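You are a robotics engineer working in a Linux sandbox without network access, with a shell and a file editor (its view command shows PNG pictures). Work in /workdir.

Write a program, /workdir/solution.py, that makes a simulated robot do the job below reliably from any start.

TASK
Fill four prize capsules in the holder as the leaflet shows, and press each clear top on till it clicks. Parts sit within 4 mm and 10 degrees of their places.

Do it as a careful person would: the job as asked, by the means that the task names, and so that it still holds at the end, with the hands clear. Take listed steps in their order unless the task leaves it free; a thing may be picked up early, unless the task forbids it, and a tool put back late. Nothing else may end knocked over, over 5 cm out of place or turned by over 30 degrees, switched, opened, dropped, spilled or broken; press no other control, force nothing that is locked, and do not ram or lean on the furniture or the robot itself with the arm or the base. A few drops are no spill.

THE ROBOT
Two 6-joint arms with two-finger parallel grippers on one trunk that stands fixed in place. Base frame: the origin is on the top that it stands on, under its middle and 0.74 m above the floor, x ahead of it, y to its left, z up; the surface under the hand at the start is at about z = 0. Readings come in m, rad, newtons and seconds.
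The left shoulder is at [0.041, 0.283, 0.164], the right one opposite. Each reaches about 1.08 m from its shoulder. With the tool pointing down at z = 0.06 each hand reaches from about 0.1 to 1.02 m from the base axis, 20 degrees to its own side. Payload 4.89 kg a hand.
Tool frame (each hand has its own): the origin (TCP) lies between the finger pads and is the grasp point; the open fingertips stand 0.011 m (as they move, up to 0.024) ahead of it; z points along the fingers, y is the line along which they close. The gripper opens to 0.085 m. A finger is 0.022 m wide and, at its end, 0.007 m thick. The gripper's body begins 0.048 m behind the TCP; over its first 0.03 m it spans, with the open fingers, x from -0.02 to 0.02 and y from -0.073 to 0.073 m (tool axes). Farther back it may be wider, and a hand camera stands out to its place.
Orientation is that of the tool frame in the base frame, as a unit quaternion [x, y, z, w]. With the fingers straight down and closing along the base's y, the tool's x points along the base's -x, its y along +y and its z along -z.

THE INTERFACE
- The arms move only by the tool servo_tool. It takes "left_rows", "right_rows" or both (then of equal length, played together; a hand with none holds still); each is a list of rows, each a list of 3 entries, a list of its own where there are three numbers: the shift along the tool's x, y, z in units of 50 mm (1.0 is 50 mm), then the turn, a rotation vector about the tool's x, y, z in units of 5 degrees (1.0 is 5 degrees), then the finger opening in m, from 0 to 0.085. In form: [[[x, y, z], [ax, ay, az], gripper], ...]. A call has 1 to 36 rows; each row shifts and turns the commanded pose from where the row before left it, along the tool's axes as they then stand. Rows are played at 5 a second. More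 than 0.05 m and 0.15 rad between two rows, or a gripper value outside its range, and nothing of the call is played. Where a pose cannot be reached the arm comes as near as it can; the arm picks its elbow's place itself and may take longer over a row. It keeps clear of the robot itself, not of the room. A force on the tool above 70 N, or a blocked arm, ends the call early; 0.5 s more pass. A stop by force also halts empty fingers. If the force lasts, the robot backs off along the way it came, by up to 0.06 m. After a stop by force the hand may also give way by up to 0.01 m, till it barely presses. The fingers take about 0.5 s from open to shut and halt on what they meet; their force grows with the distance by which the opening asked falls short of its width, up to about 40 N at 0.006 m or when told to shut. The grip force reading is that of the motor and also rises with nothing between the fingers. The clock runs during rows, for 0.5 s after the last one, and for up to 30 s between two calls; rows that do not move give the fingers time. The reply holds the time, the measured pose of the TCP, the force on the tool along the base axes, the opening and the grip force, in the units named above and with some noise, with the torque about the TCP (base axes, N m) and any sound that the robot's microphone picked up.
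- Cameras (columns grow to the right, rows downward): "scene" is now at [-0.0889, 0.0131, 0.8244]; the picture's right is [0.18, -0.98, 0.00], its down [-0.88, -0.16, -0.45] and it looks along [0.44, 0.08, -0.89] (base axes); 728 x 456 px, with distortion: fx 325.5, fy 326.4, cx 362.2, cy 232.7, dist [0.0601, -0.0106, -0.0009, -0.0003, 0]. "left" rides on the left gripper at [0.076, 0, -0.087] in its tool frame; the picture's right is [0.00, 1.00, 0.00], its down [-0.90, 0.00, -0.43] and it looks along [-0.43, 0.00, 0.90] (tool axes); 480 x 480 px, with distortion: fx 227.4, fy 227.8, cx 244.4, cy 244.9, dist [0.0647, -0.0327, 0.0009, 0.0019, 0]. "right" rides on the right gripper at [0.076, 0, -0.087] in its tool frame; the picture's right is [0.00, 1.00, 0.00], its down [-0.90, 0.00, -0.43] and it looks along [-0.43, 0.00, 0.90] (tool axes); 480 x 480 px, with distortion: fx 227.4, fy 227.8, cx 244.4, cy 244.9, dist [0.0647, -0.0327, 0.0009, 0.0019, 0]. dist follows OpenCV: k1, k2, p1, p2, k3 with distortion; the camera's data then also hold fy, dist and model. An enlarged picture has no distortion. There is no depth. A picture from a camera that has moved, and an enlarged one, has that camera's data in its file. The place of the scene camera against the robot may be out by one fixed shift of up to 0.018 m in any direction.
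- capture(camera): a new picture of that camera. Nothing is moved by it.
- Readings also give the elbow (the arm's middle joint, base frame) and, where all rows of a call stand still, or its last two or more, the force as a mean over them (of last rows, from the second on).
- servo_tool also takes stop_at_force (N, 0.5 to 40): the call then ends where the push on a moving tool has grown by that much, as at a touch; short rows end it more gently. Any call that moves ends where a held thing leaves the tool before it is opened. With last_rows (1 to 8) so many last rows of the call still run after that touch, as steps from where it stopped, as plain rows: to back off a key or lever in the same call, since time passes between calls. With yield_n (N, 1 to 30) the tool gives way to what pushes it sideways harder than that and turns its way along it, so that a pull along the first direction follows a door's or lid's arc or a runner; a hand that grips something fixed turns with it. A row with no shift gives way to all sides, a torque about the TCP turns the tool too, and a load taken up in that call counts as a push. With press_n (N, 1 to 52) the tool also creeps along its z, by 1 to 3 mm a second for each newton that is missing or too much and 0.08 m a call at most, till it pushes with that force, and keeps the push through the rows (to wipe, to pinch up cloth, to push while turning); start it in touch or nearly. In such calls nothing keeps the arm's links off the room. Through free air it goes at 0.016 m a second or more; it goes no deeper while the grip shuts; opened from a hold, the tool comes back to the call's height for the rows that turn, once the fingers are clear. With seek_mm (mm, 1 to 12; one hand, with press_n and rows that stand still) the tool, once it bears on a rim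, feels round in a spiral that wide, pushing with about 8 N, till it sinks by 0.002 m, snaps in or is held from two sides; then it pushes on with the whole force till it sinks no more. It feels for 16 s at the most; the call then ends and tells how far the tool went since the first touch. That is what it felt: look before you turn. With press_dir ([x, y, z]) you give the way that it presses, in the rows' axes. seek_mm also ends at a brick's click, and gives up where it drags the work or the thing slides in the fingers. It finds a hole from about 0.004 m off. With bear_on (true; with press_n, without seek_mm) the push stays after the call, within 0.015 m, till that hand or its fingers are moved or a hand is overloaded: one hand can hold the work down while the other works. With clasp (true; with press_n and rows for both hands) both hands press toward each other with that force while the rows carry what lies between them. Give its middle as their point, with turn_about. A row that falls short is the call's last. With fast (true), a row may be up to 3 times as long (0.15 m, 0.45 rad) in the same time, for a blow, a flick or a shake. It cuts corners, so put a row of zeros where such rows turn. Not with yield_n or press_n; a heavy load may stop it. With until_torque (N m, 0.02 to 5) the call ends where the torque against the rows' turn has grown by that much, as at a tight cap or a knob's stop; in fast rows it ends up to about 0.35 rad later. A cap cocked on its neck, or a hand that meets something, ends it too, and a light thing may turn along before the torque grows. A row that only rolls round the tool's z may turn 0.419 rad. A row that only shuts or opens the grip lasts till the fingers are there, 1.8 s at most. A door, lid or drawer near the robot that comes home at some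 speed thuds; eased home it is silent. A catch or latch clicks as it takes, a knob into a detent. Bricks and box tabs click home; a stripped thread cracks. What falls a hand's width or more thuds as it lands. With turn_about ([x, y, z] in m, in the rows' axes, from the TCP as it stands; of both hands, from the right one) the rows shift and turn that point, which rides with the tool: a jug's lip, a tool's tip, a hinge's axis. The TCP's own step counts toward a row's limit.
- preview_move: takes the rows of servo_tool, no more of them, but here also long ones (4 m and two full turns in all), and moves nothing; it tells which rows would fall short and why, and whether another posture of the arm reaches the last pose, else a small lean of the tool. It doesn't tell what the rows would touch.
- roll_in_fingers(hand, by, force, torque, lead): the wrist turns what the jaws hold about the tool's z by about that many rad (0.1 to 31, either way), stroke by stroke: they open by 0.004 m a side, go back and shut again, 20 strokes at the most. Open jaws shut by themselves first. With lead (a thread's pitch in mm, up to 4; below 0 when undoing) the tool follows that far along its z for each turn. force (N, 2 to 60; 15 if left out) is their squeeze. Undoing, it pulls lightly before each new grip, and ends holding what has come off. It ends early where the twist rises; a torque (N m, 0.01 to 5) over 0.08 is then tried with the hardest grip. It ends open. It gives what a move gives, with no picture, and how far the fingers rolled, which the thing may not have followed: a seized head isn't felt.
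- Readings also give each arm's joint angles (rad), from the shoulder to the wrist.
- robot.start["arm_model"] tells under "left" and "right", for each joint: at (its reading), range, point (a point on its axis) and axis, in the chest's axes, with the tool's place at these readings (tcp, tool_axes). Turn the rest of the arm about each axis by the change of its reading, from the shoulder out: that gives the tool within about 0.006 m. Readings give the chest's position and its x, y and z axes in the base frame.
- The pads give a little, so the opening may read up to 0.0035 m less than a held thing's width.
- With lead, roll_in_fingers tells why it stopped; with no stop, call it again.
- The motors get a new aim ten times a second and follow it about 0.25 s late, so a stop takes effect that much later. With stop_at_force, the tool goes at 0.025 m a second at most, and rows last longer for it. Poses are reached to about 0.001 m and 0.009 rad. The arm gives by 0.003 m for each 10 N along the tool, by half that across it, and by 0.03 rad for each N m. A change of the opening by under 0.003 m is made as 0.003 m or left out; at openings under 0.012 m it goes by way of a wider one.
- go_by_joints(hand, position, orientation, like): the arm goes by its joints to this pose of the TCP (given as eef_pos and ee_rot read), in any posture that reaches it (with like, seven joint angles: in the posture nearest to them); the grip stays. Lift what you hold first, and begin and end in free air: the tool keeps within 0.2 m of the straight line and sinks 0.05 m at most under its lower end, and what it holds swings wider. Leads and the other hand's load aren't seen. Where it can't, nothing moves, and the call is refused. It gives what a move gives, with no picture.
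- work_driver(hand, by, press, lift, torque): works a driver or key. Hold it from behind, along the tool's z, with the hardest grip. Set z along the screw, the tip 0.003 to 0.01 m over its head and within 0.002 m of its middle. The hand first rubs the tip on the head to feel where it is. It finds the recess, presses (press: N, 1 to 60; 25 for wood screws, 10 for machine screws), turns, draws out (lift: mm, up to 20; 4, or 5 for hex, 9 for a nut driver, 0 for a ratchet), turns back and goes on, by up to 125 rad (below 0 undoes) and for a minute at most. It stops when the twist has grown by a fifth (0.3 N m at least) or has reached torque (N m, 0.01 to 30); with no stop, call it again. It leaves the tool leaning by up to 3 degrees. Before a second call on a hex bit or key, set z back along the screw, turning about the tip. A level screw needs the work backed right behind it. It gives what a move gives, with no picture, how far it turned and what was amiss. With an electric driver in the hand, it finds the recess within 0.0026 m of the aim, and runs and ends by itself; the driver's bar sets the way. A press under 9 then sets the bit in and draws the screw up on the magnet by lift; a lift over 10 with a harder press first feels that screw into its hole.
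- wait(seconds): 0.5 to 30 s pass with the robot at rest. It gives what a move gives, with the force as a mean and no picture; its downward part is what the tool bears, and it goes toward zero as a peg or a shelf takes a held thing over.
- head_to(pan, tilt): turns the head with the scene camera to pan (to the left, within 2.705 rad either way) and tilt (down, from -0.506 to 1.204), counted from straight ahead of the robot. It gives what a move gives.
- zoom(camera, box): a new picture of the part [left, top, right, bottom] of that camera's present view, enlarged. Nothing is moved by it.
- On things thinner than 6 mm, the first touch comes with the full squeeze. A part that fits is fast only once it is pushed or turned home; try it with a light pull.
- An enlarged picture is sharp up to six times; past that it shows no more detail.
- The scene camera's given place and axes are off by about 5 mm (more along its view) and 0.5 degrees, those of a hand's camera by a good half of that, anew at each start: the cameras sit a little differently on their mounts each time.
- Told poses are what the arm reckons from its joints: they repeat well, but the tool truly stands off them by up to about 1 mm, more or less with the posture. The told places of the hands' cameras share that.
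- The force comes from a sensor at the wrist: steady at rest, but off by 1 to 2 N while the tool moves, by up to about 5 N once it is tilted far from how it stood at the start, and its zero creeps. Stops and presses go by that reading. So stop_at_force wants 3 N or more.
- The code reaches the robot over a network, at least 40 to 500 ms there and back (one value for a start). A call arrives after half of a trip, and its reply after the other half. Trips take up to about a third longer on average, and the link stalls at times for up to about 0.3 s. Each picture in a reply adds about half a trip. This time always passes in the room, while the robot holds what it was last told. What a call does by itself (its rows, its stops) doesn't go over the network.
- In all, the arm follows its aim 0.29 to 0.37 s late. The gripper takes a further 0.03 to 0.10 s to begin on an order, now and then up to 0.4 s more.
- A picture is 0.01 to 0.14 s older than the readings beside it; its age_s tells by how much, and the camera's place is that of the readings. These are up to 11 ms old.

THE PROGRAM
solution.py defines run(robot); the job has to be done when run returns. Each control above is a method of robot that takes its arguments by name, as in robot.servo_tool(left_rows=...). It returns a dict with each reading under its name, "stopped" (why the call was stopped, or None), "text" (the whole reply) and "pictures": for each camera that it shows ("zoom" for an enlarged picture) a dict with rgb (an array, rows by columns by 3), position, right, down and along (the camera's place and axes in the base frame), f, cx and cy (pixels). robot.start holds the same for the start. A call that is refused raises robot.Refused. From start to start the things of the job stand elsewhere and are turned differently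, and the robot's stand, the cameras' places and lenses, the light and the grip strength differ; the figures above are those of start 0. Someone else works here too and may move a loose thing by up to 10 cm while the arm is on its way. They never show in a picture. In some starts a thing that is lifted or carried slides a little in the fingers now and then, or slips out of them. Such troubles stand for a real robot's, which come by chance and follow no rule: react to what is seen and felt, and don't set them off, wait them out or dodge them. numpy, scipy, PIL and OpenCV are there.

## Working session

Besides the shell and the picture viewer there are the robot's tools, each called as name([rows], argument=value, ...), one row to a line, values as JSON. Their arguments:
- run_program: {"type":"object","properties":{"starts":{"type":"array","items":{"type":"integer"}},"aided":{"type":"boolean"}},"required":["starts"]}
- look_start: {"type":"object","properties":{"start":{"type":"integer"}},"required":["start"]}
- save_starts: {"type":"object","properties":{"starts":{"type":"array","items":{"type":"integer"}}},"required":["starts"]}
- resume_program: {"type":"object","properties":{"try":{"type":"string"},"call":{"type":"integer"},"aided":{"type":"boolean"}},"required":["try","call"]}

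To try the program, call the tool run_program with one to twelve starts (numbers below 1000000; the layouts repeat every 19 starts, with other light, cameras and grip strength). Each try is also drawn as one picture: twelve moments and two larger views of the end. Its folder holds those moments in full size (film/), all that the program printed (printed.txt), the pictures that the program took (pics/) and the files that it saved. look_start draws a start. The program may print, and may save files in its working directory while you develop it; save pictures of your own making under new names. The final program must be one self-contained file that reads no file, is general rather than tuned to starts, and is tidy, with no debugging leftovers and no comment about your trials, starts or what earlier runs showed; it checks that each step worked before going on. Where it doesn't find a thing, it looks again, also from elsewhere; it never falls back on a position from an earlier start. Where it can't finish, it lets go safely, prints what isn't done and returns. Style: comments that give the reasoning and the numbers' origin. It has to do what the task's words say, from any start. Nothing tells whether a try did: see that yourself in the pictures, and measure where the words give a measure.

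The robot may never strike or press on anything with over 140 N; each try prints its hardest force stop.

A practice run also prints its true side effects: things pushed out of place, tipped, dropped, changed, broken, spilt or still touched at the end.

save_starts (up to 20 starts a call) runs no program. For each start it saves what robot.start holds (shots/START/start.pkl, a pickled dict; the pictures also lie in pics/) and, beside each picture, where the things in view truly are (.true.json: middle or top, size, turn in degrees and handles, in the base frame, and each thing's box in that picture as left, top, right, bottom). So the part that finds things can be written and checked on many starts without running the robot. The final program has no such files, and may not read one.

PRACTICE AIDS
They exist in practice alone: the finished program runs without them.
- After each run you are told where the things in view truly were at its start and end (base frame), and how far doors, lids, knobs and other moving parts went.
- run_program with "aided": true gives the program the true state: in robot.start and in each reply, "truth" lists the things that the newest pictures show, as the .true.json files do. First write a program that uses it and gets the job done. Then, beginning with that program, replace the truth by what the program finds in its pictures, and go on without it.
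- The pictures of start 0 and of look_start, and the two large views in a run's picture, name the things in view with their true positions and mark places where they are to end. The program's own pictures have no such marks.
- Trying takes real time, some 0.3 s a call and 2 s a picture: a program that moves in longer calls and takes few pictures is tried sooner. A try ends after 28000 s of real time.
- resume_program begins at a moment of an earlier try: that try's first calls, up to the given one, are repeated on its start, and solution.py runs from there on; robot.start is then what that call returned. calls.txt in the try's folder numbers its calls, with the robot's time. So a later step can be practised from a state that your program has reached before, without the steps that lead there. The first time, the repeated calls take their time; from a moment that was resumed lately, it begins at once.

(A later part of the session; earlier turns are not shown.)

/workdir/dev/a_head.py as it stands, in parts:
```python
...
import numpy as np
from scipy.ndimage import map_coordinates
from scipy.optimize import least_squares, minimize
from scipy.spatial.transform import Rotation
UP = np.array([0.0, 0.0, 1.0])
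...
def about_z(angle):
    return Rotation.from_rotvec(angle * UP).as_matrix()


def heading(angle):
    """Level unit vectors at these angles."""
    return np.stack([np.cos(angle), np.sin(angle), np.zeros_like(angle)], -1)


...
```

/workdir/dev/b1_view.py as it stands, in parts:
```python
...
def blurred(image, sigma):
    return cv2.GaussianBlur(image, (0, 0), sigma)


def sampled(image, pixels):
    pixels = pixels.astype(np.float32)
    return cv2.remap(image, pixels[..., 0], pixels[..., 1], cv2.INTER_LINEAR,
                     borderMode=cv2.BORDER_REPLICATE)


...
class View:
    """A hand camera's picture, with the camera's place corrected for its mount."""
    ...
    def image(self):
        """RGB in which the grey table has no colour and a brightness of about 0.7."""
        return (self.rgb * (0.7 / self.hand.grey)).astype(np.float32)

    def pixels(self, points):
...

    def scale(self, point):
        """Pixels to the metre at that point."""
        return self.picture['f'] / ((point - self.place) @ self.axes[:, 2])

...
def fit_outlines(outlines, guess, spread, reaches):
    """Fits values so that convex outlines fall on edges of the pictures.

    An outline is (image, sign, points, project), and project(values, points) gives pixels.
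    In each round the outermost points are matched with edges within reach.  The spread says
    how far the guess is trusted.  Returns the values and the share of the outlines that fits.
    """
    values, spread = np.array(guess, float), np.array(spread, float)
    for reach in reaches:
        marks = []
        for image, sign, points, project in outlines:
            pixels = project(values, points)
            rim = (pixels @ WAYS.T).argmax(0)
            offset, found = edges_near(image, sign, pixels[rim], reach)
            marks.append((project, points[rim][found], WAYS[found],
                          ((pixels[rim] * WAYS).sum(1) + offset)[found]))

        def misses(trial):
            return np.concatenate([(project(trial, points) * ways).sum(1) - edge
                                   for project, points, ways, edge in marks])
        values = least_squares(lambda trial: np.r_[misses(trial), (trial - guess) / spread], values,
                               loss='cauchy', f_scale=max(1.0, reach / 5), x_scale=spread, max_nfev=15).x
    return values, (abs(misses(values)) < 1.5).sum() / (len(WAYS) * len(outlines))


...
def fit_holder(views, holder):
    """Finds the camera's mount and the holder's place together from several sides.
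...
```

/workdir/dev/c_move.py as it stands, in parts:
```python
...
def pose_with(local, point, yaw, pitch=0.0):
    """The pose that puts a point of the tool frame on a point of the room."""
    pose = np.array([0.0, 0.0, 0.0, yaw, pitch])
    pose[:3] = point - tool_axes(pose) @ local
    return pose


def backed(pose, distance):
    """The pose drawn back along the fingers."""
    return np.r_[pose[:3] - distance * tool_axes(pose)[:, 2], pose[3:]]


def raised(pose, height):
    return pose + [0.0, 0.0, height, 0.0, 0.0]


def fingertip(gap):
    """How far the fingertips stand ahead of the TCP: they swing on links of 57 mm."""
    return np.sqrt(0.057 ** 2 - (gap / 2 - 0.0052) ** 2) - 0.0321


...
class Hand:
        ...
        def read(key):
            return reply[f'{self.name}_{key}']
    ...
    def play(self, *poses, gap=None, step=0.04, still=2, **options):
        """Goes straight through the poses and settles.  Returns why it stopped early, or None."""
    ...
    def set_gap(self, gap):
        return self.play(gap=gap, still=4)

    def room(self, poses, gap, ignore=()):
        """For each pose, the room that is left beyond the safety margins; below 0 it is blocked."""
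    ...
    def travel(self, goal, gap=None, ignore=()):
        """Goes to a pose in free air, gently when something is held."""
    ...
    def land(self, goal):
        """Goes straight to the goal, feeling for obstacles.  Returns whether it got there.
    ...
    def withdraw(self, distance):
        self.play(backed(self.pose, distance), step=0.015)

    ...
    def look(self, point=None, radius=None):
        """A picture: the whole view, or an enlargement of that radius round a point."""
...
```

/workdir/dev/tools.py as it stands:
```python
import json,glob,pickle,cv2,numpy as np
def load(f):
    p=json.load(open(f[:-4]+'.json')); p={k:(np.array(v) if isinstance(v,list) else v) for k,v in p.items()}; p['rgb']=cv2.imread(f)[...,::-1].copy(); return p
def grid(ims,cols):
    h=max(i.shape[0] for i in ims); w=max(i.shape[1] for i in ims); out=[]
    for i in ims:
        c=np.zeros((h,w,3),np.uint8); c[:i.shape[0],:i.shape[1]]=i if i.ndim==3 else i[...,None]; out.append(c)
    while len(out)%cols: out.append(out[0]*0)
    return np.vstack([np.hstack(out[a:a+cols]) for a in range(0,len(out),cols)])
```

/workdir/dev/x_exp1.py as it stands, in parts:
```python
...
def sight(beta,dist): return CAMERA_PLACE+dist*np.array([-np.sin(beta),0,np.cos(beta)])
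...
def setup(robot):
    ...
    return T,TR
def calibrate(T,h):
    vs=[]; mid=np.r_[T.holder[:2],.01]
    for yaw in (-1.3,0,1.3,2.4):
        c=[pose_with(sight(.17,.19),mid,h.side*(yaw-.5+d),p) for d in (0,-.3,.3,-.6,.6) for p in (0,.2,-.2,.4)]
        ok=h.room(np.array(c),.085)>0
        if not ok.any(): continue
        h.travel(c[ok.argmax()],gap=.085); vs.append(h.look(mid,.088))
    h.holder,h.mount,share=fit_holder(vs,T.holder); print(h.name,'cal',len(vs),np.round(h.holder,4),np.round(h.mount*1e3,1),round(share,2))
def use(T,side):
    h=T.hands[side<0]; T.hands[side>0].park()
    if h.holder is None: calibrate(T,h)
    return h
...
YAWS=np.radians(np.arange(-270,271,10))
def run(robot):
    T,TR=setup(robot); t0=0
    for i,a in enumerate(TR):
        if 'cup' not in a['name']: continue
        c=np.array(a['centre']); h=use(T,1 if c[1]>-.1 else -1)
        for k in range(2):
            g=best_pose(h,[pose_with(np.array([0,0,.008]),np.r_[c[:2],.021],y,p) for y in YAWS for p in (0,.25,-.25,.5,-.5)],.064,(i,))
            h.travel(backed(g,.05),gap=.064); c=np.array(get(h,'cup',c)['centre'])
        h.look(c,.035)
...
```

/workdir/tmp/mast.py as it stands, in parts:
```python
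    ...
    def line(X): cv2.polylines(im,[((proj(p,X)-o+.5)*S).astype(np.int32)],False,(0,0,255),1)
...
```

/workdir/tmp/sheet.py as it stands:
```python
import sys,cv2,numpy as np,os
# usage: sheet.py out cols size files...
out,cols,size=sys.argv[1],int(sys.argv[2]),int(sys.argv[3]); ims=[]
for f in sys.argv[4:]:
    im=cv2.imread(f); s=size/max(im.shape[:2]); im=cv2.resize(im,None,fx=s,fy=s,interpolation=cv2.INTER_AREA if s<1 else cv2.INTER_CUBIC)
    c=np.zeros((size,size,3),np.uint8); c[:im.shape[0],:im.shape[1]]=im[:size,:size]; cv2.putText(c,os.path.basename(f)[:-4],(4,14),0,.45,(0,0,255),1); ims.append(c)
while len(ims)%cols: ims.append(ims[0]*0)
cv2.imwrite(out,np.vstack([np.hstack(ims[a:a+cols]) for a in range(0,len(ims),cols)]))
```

```bash
cd /workdir; cat > dev/off.py <<'E'
import sys,os,glob,json,pickle,time,importlib.util,numpy as np,cv2
sys.path.insert(0,'/workdir/dev')
from tools import load,grid
np.set_printoptions(suppress=True,linewidth=200,precision=4)
def build(*names):
    src=''.join(open('/workdir/dev/'+n).read() for n in names); open('/workdir/tmp/built.py','w').write(src)
    spec=importlib.util.spec_from_file_location('built','/workdir/tmp/built.py'); S=importlib.util.module_from_spec(spec); spec.loader.exec_module(S); return S
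class FakeHand:
    def __init__(s,side): s.side=side; s.mount=np.zeros(6); s.grey=np.full(3,180.)
def survey(S,run):
    V=[]
    for side,n in ((1,'left'),(-1,'right')):
        h=FakeHand(side); vs=[S.View(load(f),h) for f in sorted(glob.glob(f'{run}/pics/*_{n}.png'))[1:5]]
        h.grey=np.median(np.concatenate([v.rgb[:270].reshape(-1,3) for v in vs]),0); V+=vs
    return V
E
python - <<'E'
import sys; sys.path.insert(0,'dev')
from off import *
S=build('a_head.py','b1_view.py','c_move.py','x_exp1.py')
out=[]
for run,k in (('runs/015_start19',6),('runs/015_start23',7),('runs/015_start30',6),('runs/015_start36',6)):
    V=survey(S,run); v=V[k]; im=v.image(); print([np.median(u.rgb[:270].reshape(-1,3),0) for u in V])
    b=S.blurred(im,1.0); L=np.log(b+.03)
    t1=L[...,1]-L[...,0]; t2=L[...,1]-L[...,2]; g=im.mean(2); th=g-cv2.morphologyEx(g,cv2.MORPH_OPEN,np.ones((7,7)))
    f=lambda a,s:np.clip(128+a*s,0,255).astype(np.uint8)[:290]
    out+=[v.rgb[:290,:,::-1],f(t1,1500),f(t2,1500),f(th-.1,800)]
cv2.imwrite('tmp/a.png',grid(out,4))
E
```

```text
[array([150., 152., 153.]), array([177., 179., 178.]), array([191., 192., 190.]), array([171., 172., 173.]), array([171., 174., 174.]), array([183., 186., 185.]), array([186., 187., 186.]), array([170., 171., 171.])]
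[array([164., 175., 181.]), array([171., 182., 188.]), array([180., 191., 195.]), array([183., 194., 199.]), array([168., 172., 173.]), array([175., 183., 183.]), array([175., 179., 180.]), array([151., 154., 155.])]
[array([151., 149., 155.]), array([152., 149., 153.]), array([154., 152., 155.]), array([151., 150., 154.]), array([159., 155., 159.]), array([163., 160., 163.]), array([160., 156., 159.]), array([156., 153., 155.])]
[array([165., 170., 179.]), array([163., 167., 174.]), array([183., 187., 193.]), array([171., 176., 183.]), array([156., 163., 170.]), array([156., 167., 172.]), array([163., 170., 176.]), array([144., 150., 156.])]
```

View /workdir/tmp/a.png

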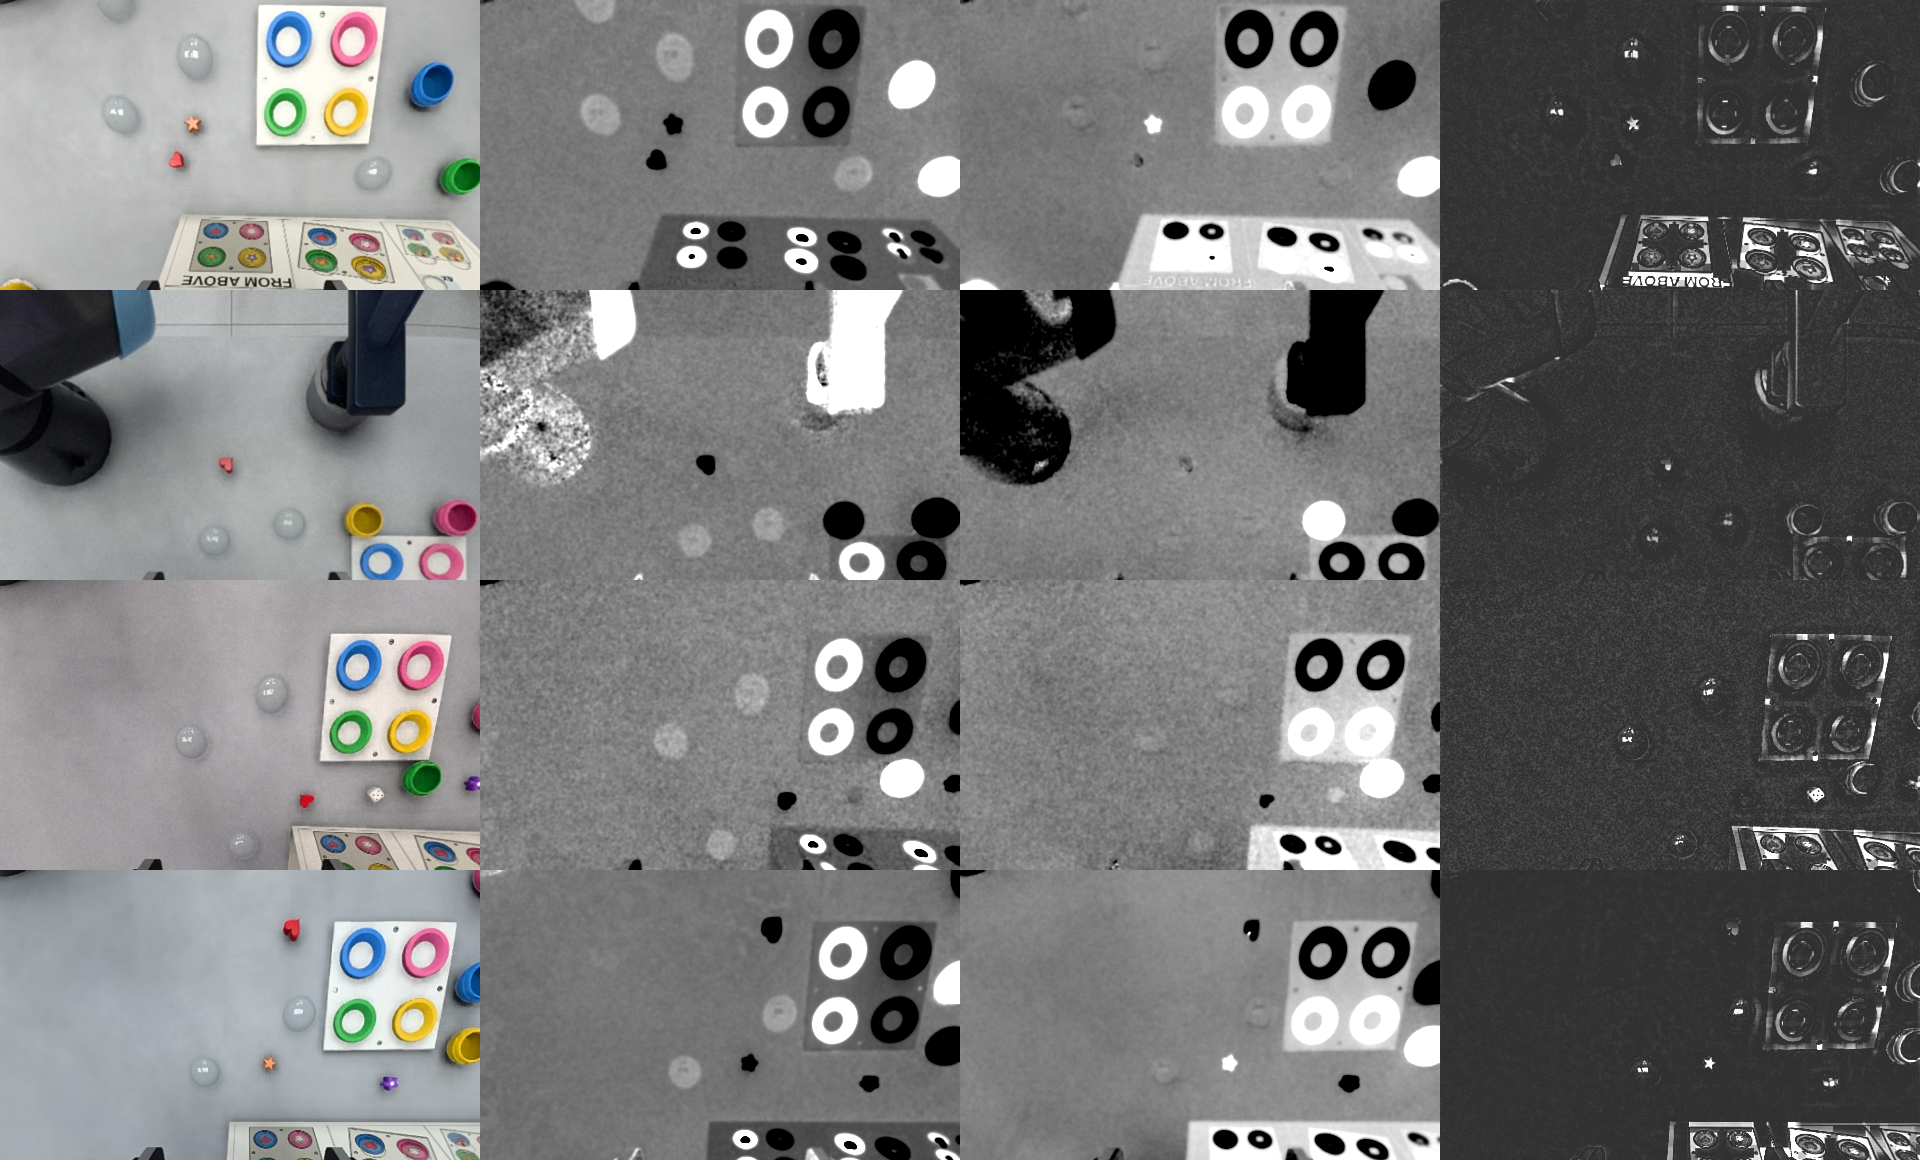

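```bash
cd /workdir; ls runs/015_start30/pics/*zoom.png | sed 's/.*\///;s/_zoom.png//' | tr '\n' ' '; python tmp/sheet.py tmp/a.png 9 210 $(ls runs/015_start30/pics/*zoom.png) $(ls runs/015_start23/pics/*zoom.png | tail -12)
```

```text
031 033 036 038 044 052 065 071 079 086 092 099 106 112 121 131 135 137 139 142 149 156 166 176 186 196 205 212 219 227 236 243 253 263 272 
```

View /workdir/tmp/a.png

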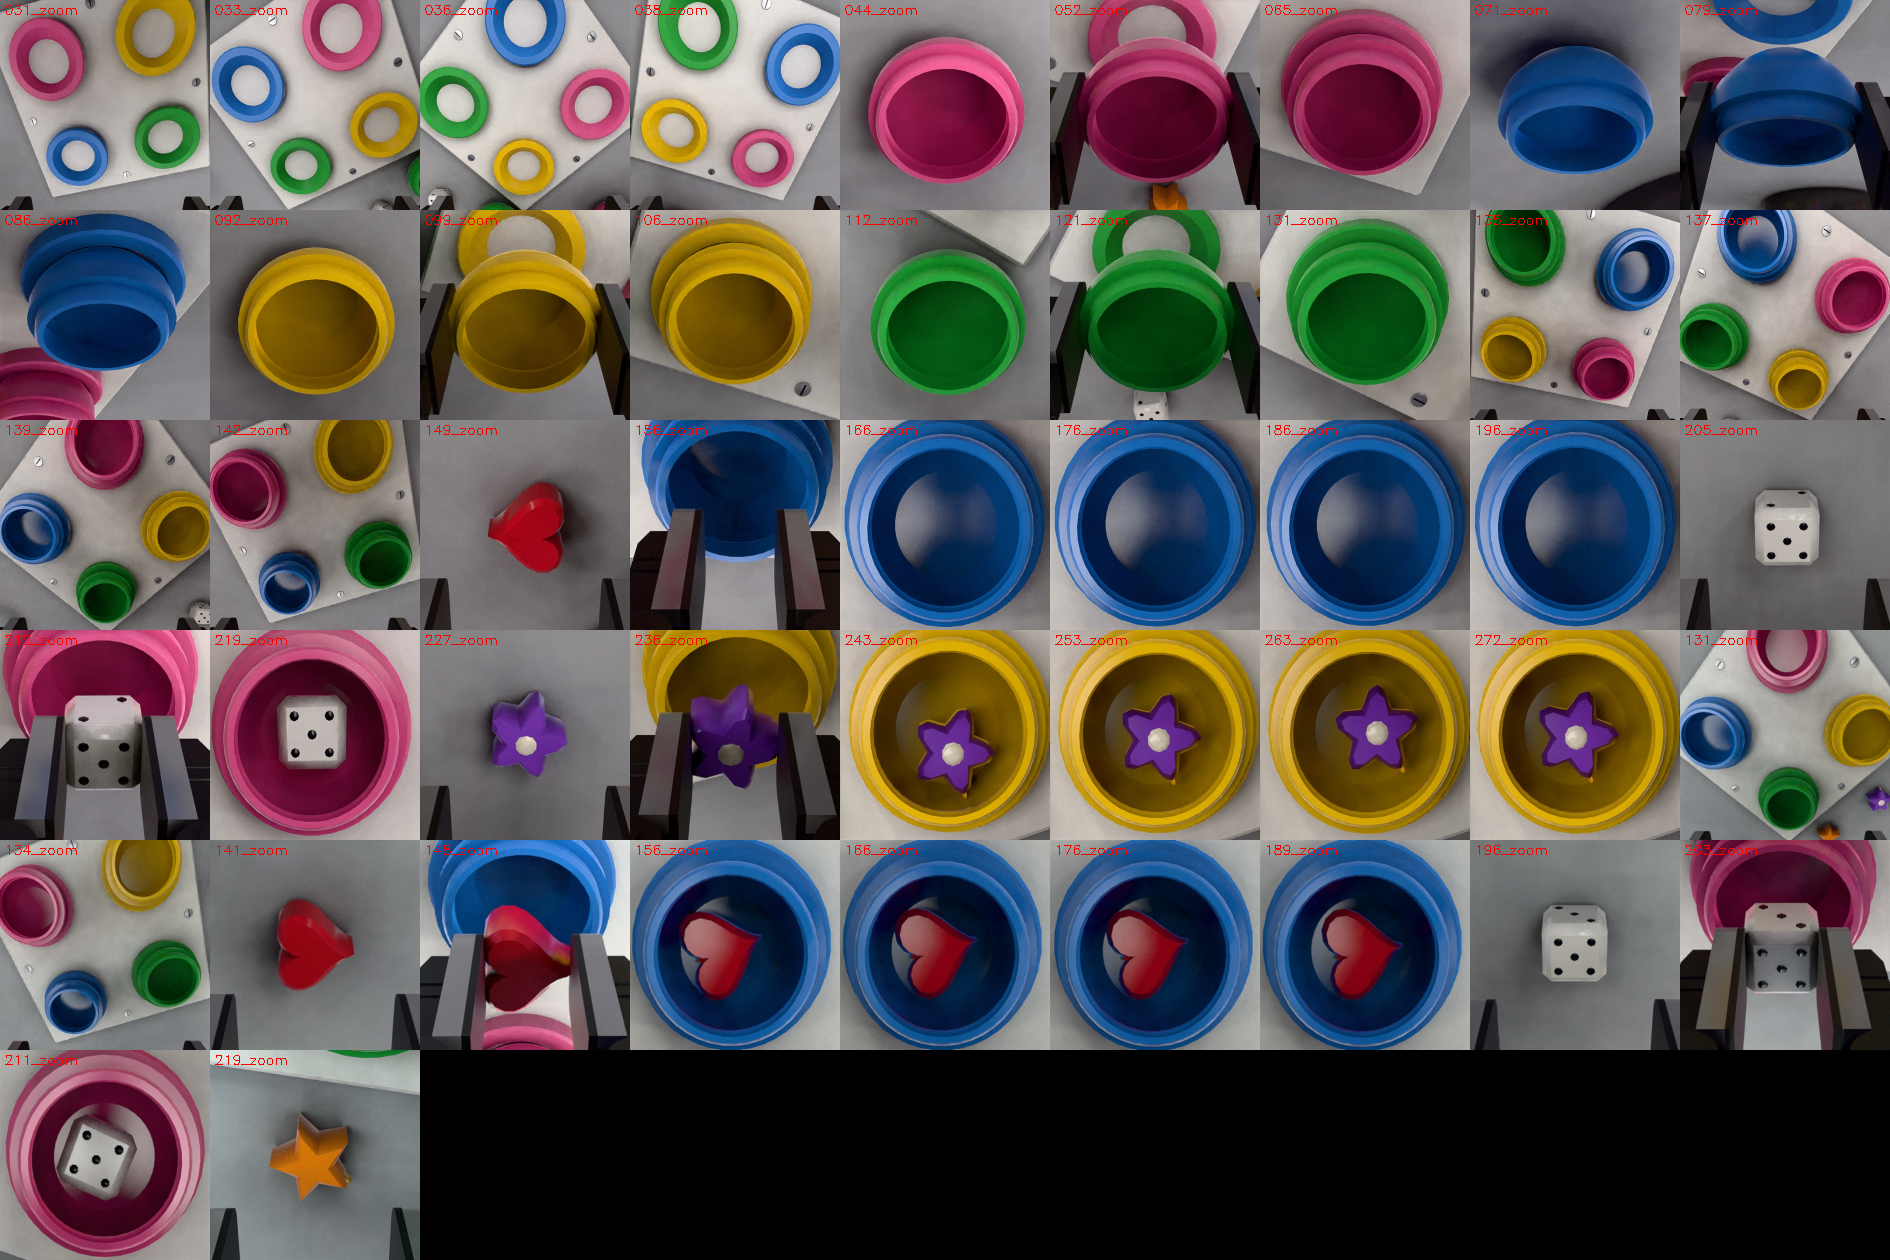

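```bash
cd /workdir; python - <<'E'
import sys; sys.path.insert(0,'dev')
from off import *
S=build('a_head.py','b1_view.py','c_move.py','x_exp1.py')
def rect(f,mount,c,yaw,z):
    h=FakeHand(1); h.mount=np.array(mount)*1e-3; v=S.View(load(f),h)
    a=np.arange(-300,300)*.00005; X,Y=np.meshgrid(a,-a); P=np.stack([X,Y,0*X],-1)@S.about_z(np.radians(yaw)).T+[c[0],c[1],z]
    im=S.sampled(v.rgb,v.pixels(P))[...,::-1].copy(); im=np.clip(im*1.3,0,255).astype(np.uint8)
    for k in range(0,601,100):
        cv2.line(im,(k,0),(k,600),(255,255,255),1); cv2.line(im,(0,k),(600,k),(255,255,255),1)
    return im
m30=[-1.6,1.7,-2.2,-4.2,-1.7,-3.5]; m23=[1.5,-.3,-1.4,-3.3,1,2.1]; c0=np.load('tmp/cal0.npy')*1e3
ims=[rect('runs/015_start30/pics/272_zoom.png',m30,(.332,.141),-90,.026),rect('runs/015_start23/pics/189_zoom.png',m23,(.247,.057),-80,.026),rect('runs/015_start23/pics/219_zoom.png',m23,(.395,.055),-27,.015),
 rect('runs/015_start30/pics/227_zoom.png',m30,(.406,.258),28,.015),rect('runs/003_start0/pics/026_zoom.png',c0[6:12],(.346,-.197),144,.015),rect('runs/003_start0/pics/027_zoom.png',c0[6:12],(.296,-.173),168,.015)]
cv2.imwrite('tmp/a.png',grid(ims,3))
E
```

```text
(no output)
```

View /workdir/tmp/a.png

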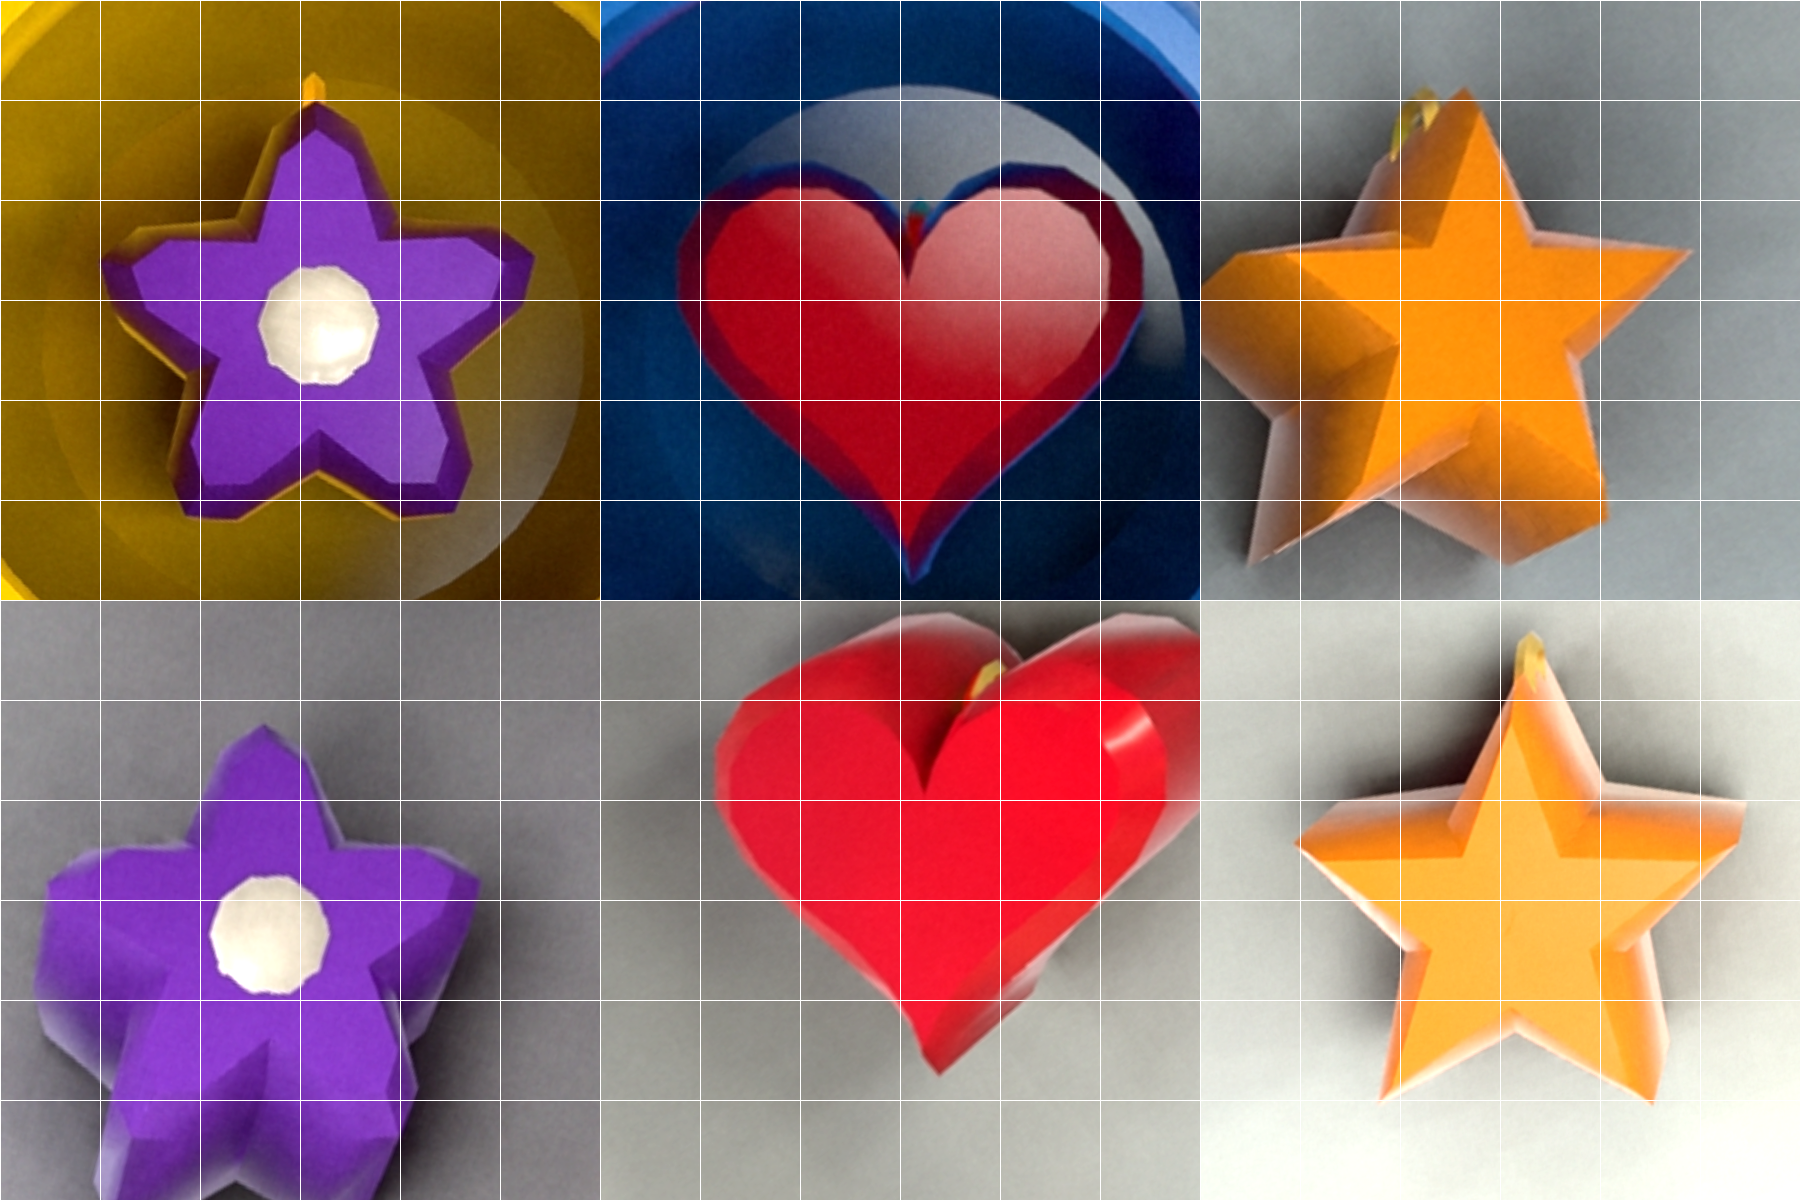

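```bash
cd /workdir; python - <<'E'
import sys; sys.path.insert(0,'dev')
from off import *
ims=[]
fs=['runs/008_start0/pics/%s_zoom.png'%k for k in ('076','079','086','101')]
for f in fs:
    im=cv2.imread(f); ims.append(cv2.resize(im,(400,400)))
for f in fs:
    im=cv2.imread(f).astype(np.float32); b=cv2.GaussianBlur(im,(0,0),2); t=np.log((b[...,1]+6)/(b[...,2]+6)); ims.append(cv2.resize(np.clip(128+1500*(t-np.median(t)),0,255).astype(np.uint8),(400,400)))
cv2.imwrite('tmp/a.png',grid(ims,4))
print(cv2.imread('tmp/leaf.png').shape)
E
ls runs/002_start0/pics | tr '\n' ' '; ls runs/004_start0/pics/*.png | sed 's/.*\///' | tr '\n' ' '
```

```text
(1050, 1440, 3)
000_left.json 000_left.png 000_right.json 000_right.png 000_scene.json 000_scene.png 001_zoom.json 001_zoom.png 002_zoom.json 002_zoom.png 003_zoom.json 003_zoom.png 004_zoom.json 004_zoom.png 005_zoom.json 005_zoom.png 006_zoom.json 006_zoom.png 007_zoom.json 007_zoom.png 008_zoom.json 008_zoom.png 009_left.json 009_left.png 000_left.png 000_right.png 000_scene.png 006_right.png 007_zoom.png 008_zoom.png 009_zoom.png 010_zoom.png 018_left.png 022_right.png 023_zoom.png 026_zoom.png 027_zoom.png 032_left.png 
```

View /workdir/tmp/a.png

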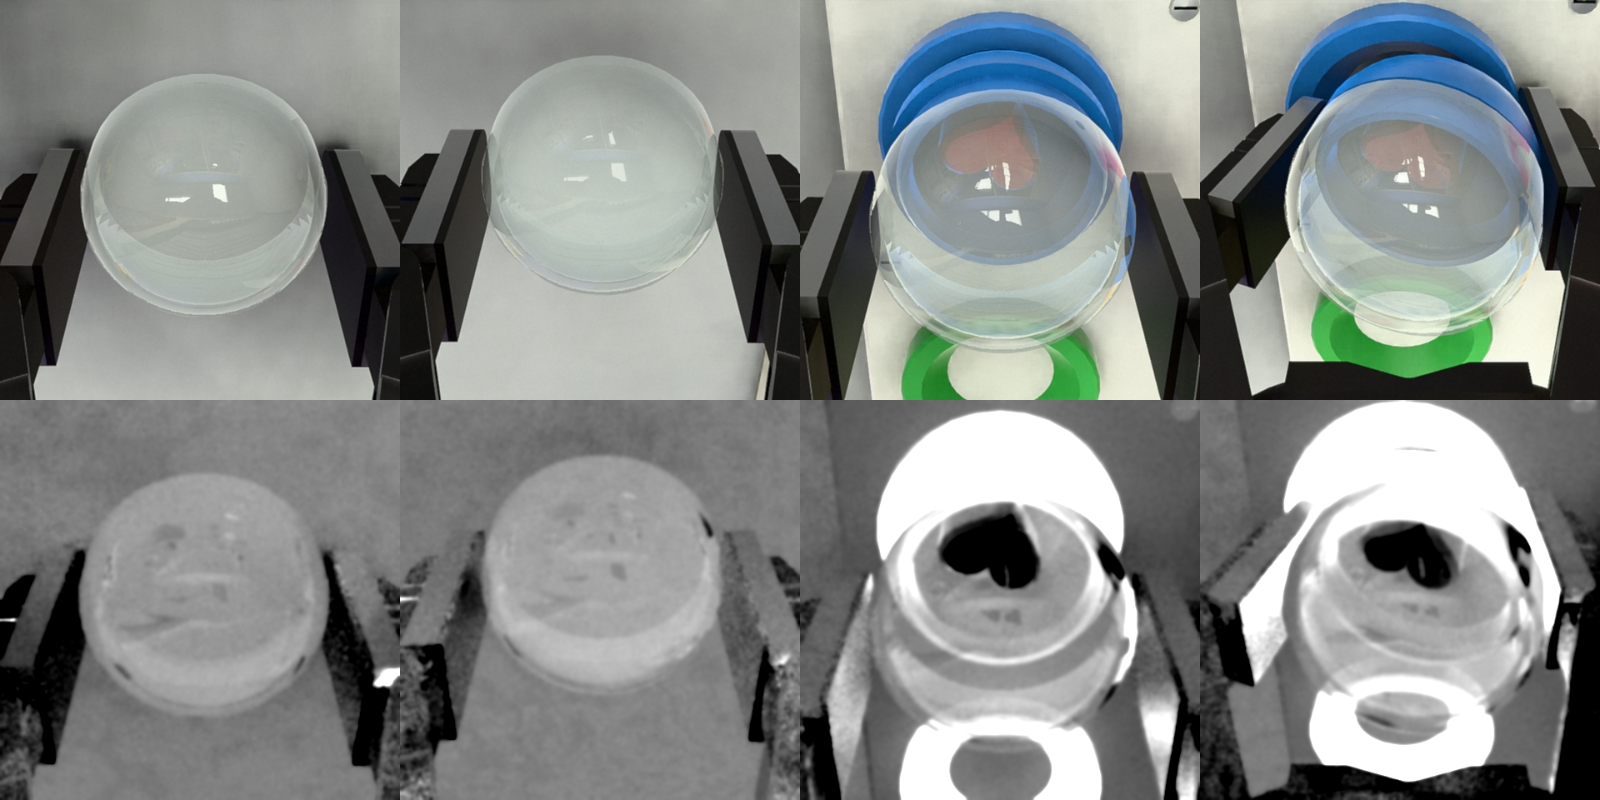

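```bash
cd /workdir; python tmp/sheet.py tmp/a.png 4 480 runs/002_start0/pics/00[1-8]_zoom.png; cat tmp/leaf.py | head -30
```

```text
import cv2,numpy as np,json,pickle
from scipy.spatial.transform import Rotation as Rot
def proj(p,X):
    d=X-p['position']; x=d@p['right']/(d@p['along']); y=d@p['down']/(d@p['along'])
    k=p.get('dist',[0]*5); r2=x*x+y*y; g=1+k[0]*r2+k[1]*r2*r2
    xd=x*g+2*k[2]*x*y+k[3]*(r2+2*x*x); yd=y*g+k[2]*(r2+2*y*y)+2*k[3]*x*y
    return np.stack([p['f']*xd+p['cx'],p.get('fy',p['f'])*yd+p['cy']],-1)
out=[]
for i in range(19):
    s=pickle.load(open(f'shots/{i}/start.pkl','rb'))
    t=[t for t in json.load(open(f'shots/{i}/pics/000_scene.true.json'))['things'] if t['name']=='leaflet'][0]
    c=np.array(t['centre']); a=np.radians(t['yaw']); ex=np.array([np.cos(a),np.sin(a),0]); ey=np.array([-np.sin(a),np.cos(a),0])
    up=ey*0.193+np.array([0,0,.265]); up/=np.linalg.norm(up)
    u,v=np.meshgrid(np.linspace(-.08,.21,360),np.linspace(0.0,-.17,210))
    X=c+u[...,None]*ex+v[...,None]*up
    p=s['pictures']['scene']; m=proj(p,X).astype(np.float32)
    im=cv2.remap(p['rgb'][...,::-1].copy(),m[...,0],m[...,1],cv2.INTER_CUBIC); cv2.putText(im,str(i),(5,25),0,.8,(0,0,255),2)
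    out.append(im)
out.append(out[0]*0)
cv2.imwrite('tmp/leaf.png',np.vstack([np.hstack(out[a:a+4]) for a in range(0,20,4)]))
```

View /workdir/tmp/a.png

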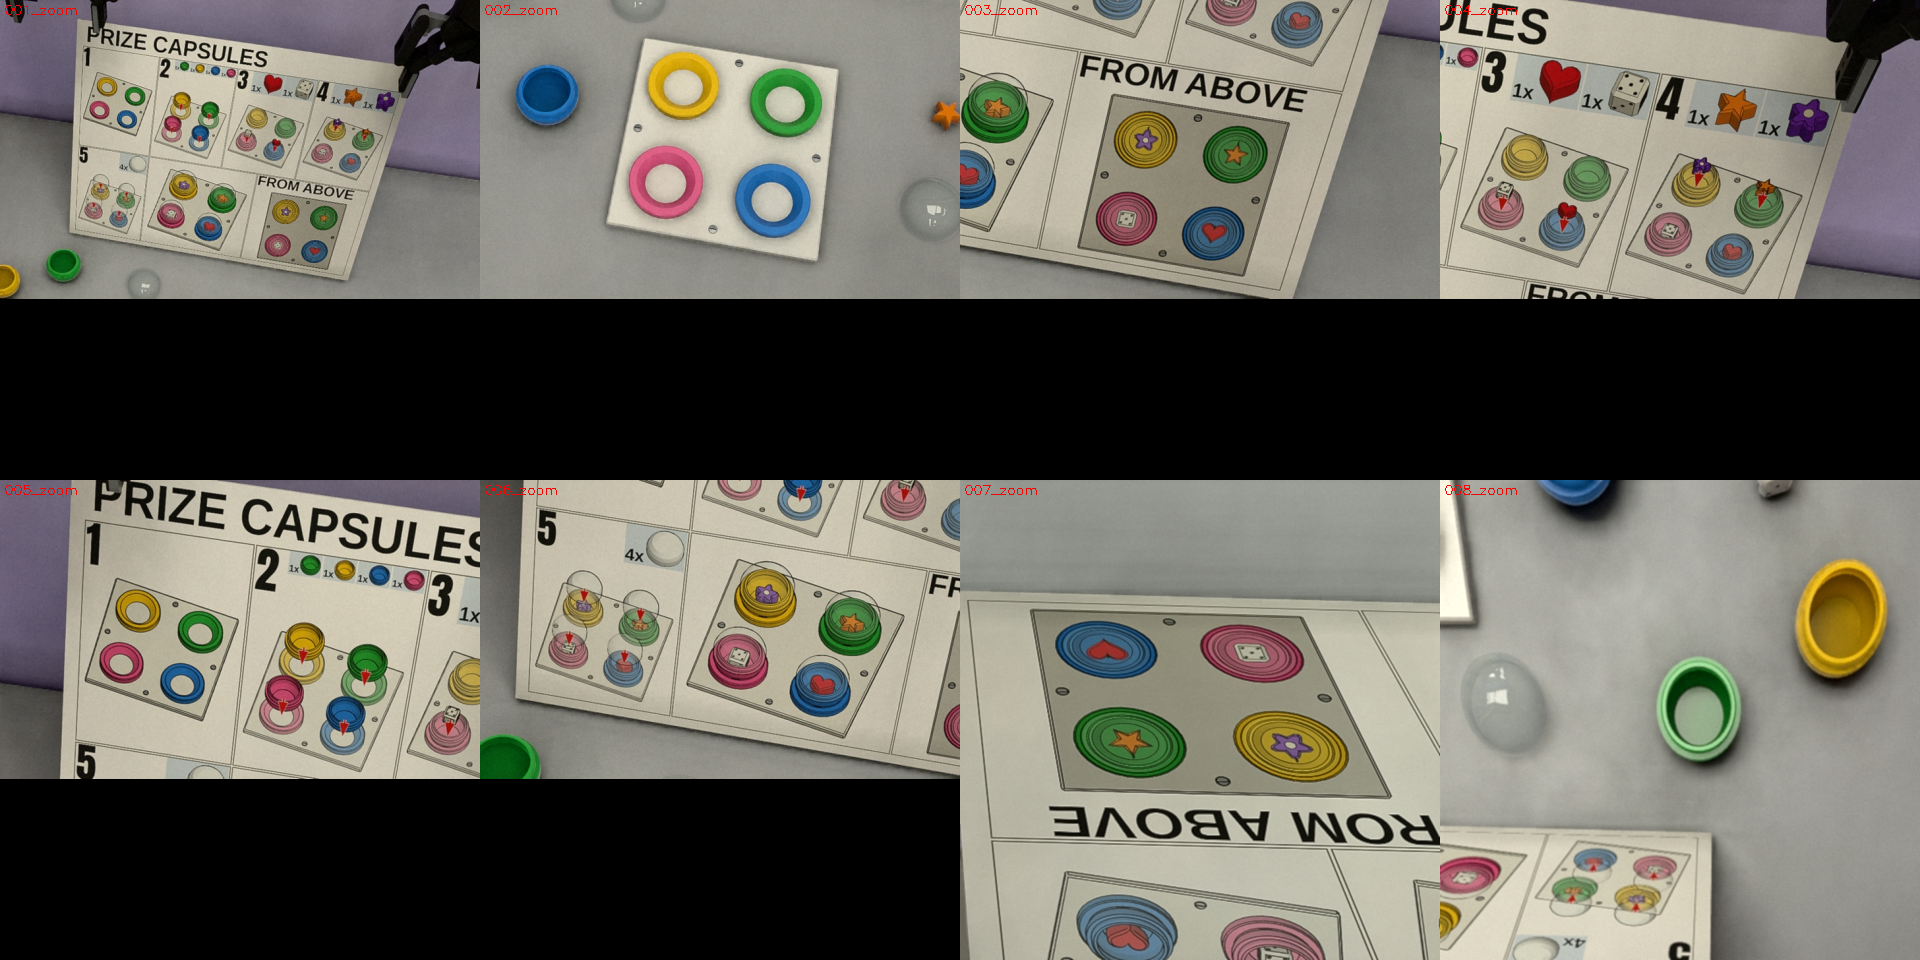

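```bash
cd /workdir/dev && python - <<'E'
s=open('b1_view.py').read()
old=s[s.index("        values = least_squares("):s.index("    return values, (abs(misses")]
new='''        for _ in range(4):
            miss = misses(values)
            slopes = np.column_stack([misses(values + 0.01 * step) - miss for step in np.diag(spread)]) / 0.01
            weighted = slopes.T / (1 + (miss / max(1.0, reach / 5)) ** 2)
            # Neighbouring edges err alike, so some thirty of them count as one against the guess.
            values = values - spread * np.linalg.solve(weighted @ slopes + 30 * np.eye(len(values)),
                                                       weighted @ miss + 30 * (values - guess) / spread)
'''
s=s.replace(old,new)
s=s.replace('''    def scale(self, point):''','''    def on_level(self, pixel, height):
        """Where the ray through a pixel of an enlargement meets that height."""
        lens = self.picture
        ray = self.axes @ np.r_[(pixel - [lens['cx'], lens['cy']]) / lens['f'], 1.0]
        return self.place + ray * (height - self.place[2]) / ray[2]

    def scale(self, point):''')
open('b1_view.py','w').write(s)
s=open('a_head.py').read().replace("from scipy.ndimage import map_coordinates\n","").replace("least_squares, minimize","minimize"); open('a_head.py','w').write(s)

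s=open('x_exp1.py').read()
s=s[:s.index("def run(robot):")]
old=s[s.index("def calibrate(T,h):"):s.index("def use(T,side):")]
s=s.replace(old,'''def calibrate(T,h):
    vs=[]; mid=np.r_[T.holder[:2],.01]
    for yaw,beta,pit in ((-2,.1,0),(-.7,.22,.3),(.6,.1,0),(1.9,.22,.2)):
        c=[pose_with(sight(beta,.2),mid,h.side*(yaw+d),p) for d in (0,-.3,.3,-.6,.6) for p in (pit,0,.2,-.2,.4)]
        ok=h.room(np.array(c),.085)>0
        if not ok.any(): continue
        h.travel(c[ok.argmax()],gap=.085); vs.append(h.look(mid,.1))
    h.holder,h.mount,share=fit_holder(vs,T.holder); print(h.name,'cal',len(vs),np.round(h.holder,4).tolist(),np.round(h.mount*1e3,1).tolist(),round(share,2))
''')
open('x_base.py','w').write(s)
E
cat > x_exp2.py <<'E'
def grip_pose(mid,low,yaw,pitch,gap,h):
    t=np.tan(abs(pitch))+1e-6; s=(min(h/t,.022/np.cos(pitch)-h*t)-h*t)/2; sg=1 if pitch>=0 else -1
    return pose_with(np.array([-sg*.011,0,fingertip(gap)]),np.r_[mid[:2],low]+sg*s*heading(np.array(yaw)),yaw,pitch)
def run(robot):
    T,TR=setup(robot)
    for s in (1,-1): use(T,s)
    REC=[]
    def snap(h,tag,pt,r):
        v=h.look(pt,r); t=h.last['truth']; REC.append((tag,h.name,h.mount,h.grey,v.picture,t['things'] if isinstance(t,dict) else t)); return REC[-1][-1]
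    z0=robot.zoom
    def zoom(**k):
        r=z0(**k)
        for h in T.hands: h.last=r
        return r
    robot.zoom=zoom
    def near(t,name,c): return min([a for a in t if name in a['name']],key=lambda a:np.hypot(*(np.array(a['centre'][:2])-c[:2])))
    def view(h,tag,c,yaw,beta,r=.03,pit=0,dist=.15):
        C=np.array([pose_with(sight(beta,dist),c,y,pit) for y in (yaw,yaw-2*np.pi,yaw+2*np.pi)]); ok=h.room(C,.05)>0
        if ok.any(): h.travel(C[ok.argmax()],gap=.05); return snap(h,tag,c,r)
    h=use(T,-1); L=T.leaflet; o=np.r_[L[:2],0]; ex=-heading(np.array(L[2]+np.pi/2)); up=.589*heading(np.array(L[2]))+.808*UP
    for u,v,r in ((.15,.06,.055),(.035,.19,.05),(.04,.25,.03),(.02,.06,.06)):
        c=o+u*ex+v*up; h.travel(pose_with(sight(.3,.19),c,0,-.55),gap=.085); snap(h,'leaf',c,r)
    try:
      for name in ('dice','flower','star','heart'):
        i,a=[(i,a) for i,a in enumerate(TR) if name in a['name']][0]; c=np.array(a['centre']); h=use(T,1 if c[1]>0 else -1); del T.posts[i]
        for rnd in range(2):
            for k in range(4):
                t=view(h,name,c,np.radians(a['yaw'])+k*np.pi/2+.3,(.6,.2,.45,.05)[k] if name!='dice' else .65)
                if t: b=near(t,name[:3],c); c=np.array(b['centre'])
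            a=b; print(name,a['centre'],a['yaw'],a['tilt'])
            if rnd: break
            for y in np.radians(a['yaw'])+np.arange(-4,4)*np.pi+(0 if name=='dice' else np.pi/2):
                g=pose_with(np.array([0,0,fingertip(.021)-.001]),c+.002*UP,y,.75); p=pose_with(np.array([0,0,fingertip(.021)-.001]),np.r_[c[:2],.0155],y,-.55)
                if (h.room(np.array([g,p]),.036)>0).all(): break
            else: print('no roll'); break
            h.travel(backed(g,.04),gap=.036); print(h.land(g)); h.set_gap(.015); print(h.gap); h.play(raised(h.pose,.02),step=.01); h.play(raised(p,.02),step=.01)
            print(h.land(raised(p,-.003)),h.place[2]-p[2]); h.set_gap(.036); h.withdraw(.04)
      for i,a in enumerate(TR):
        if 'top' in a['name']:
            c=np.array(a['centre']); h=use(T,1 if c[1]>0 else -1)
            for k in range(2): view(h,'top',c,h.side*(-.5+1.5*k),(.45,.2)[k],.045)
    except Trouble as e: print(e)
    pickle.dump(REC,open('rec.pkl','wb'))
E
cat a_head.py b1_view.py c_move.py x_base.py x_exp2.py > ../solution.py
```

```text
(no output)
```

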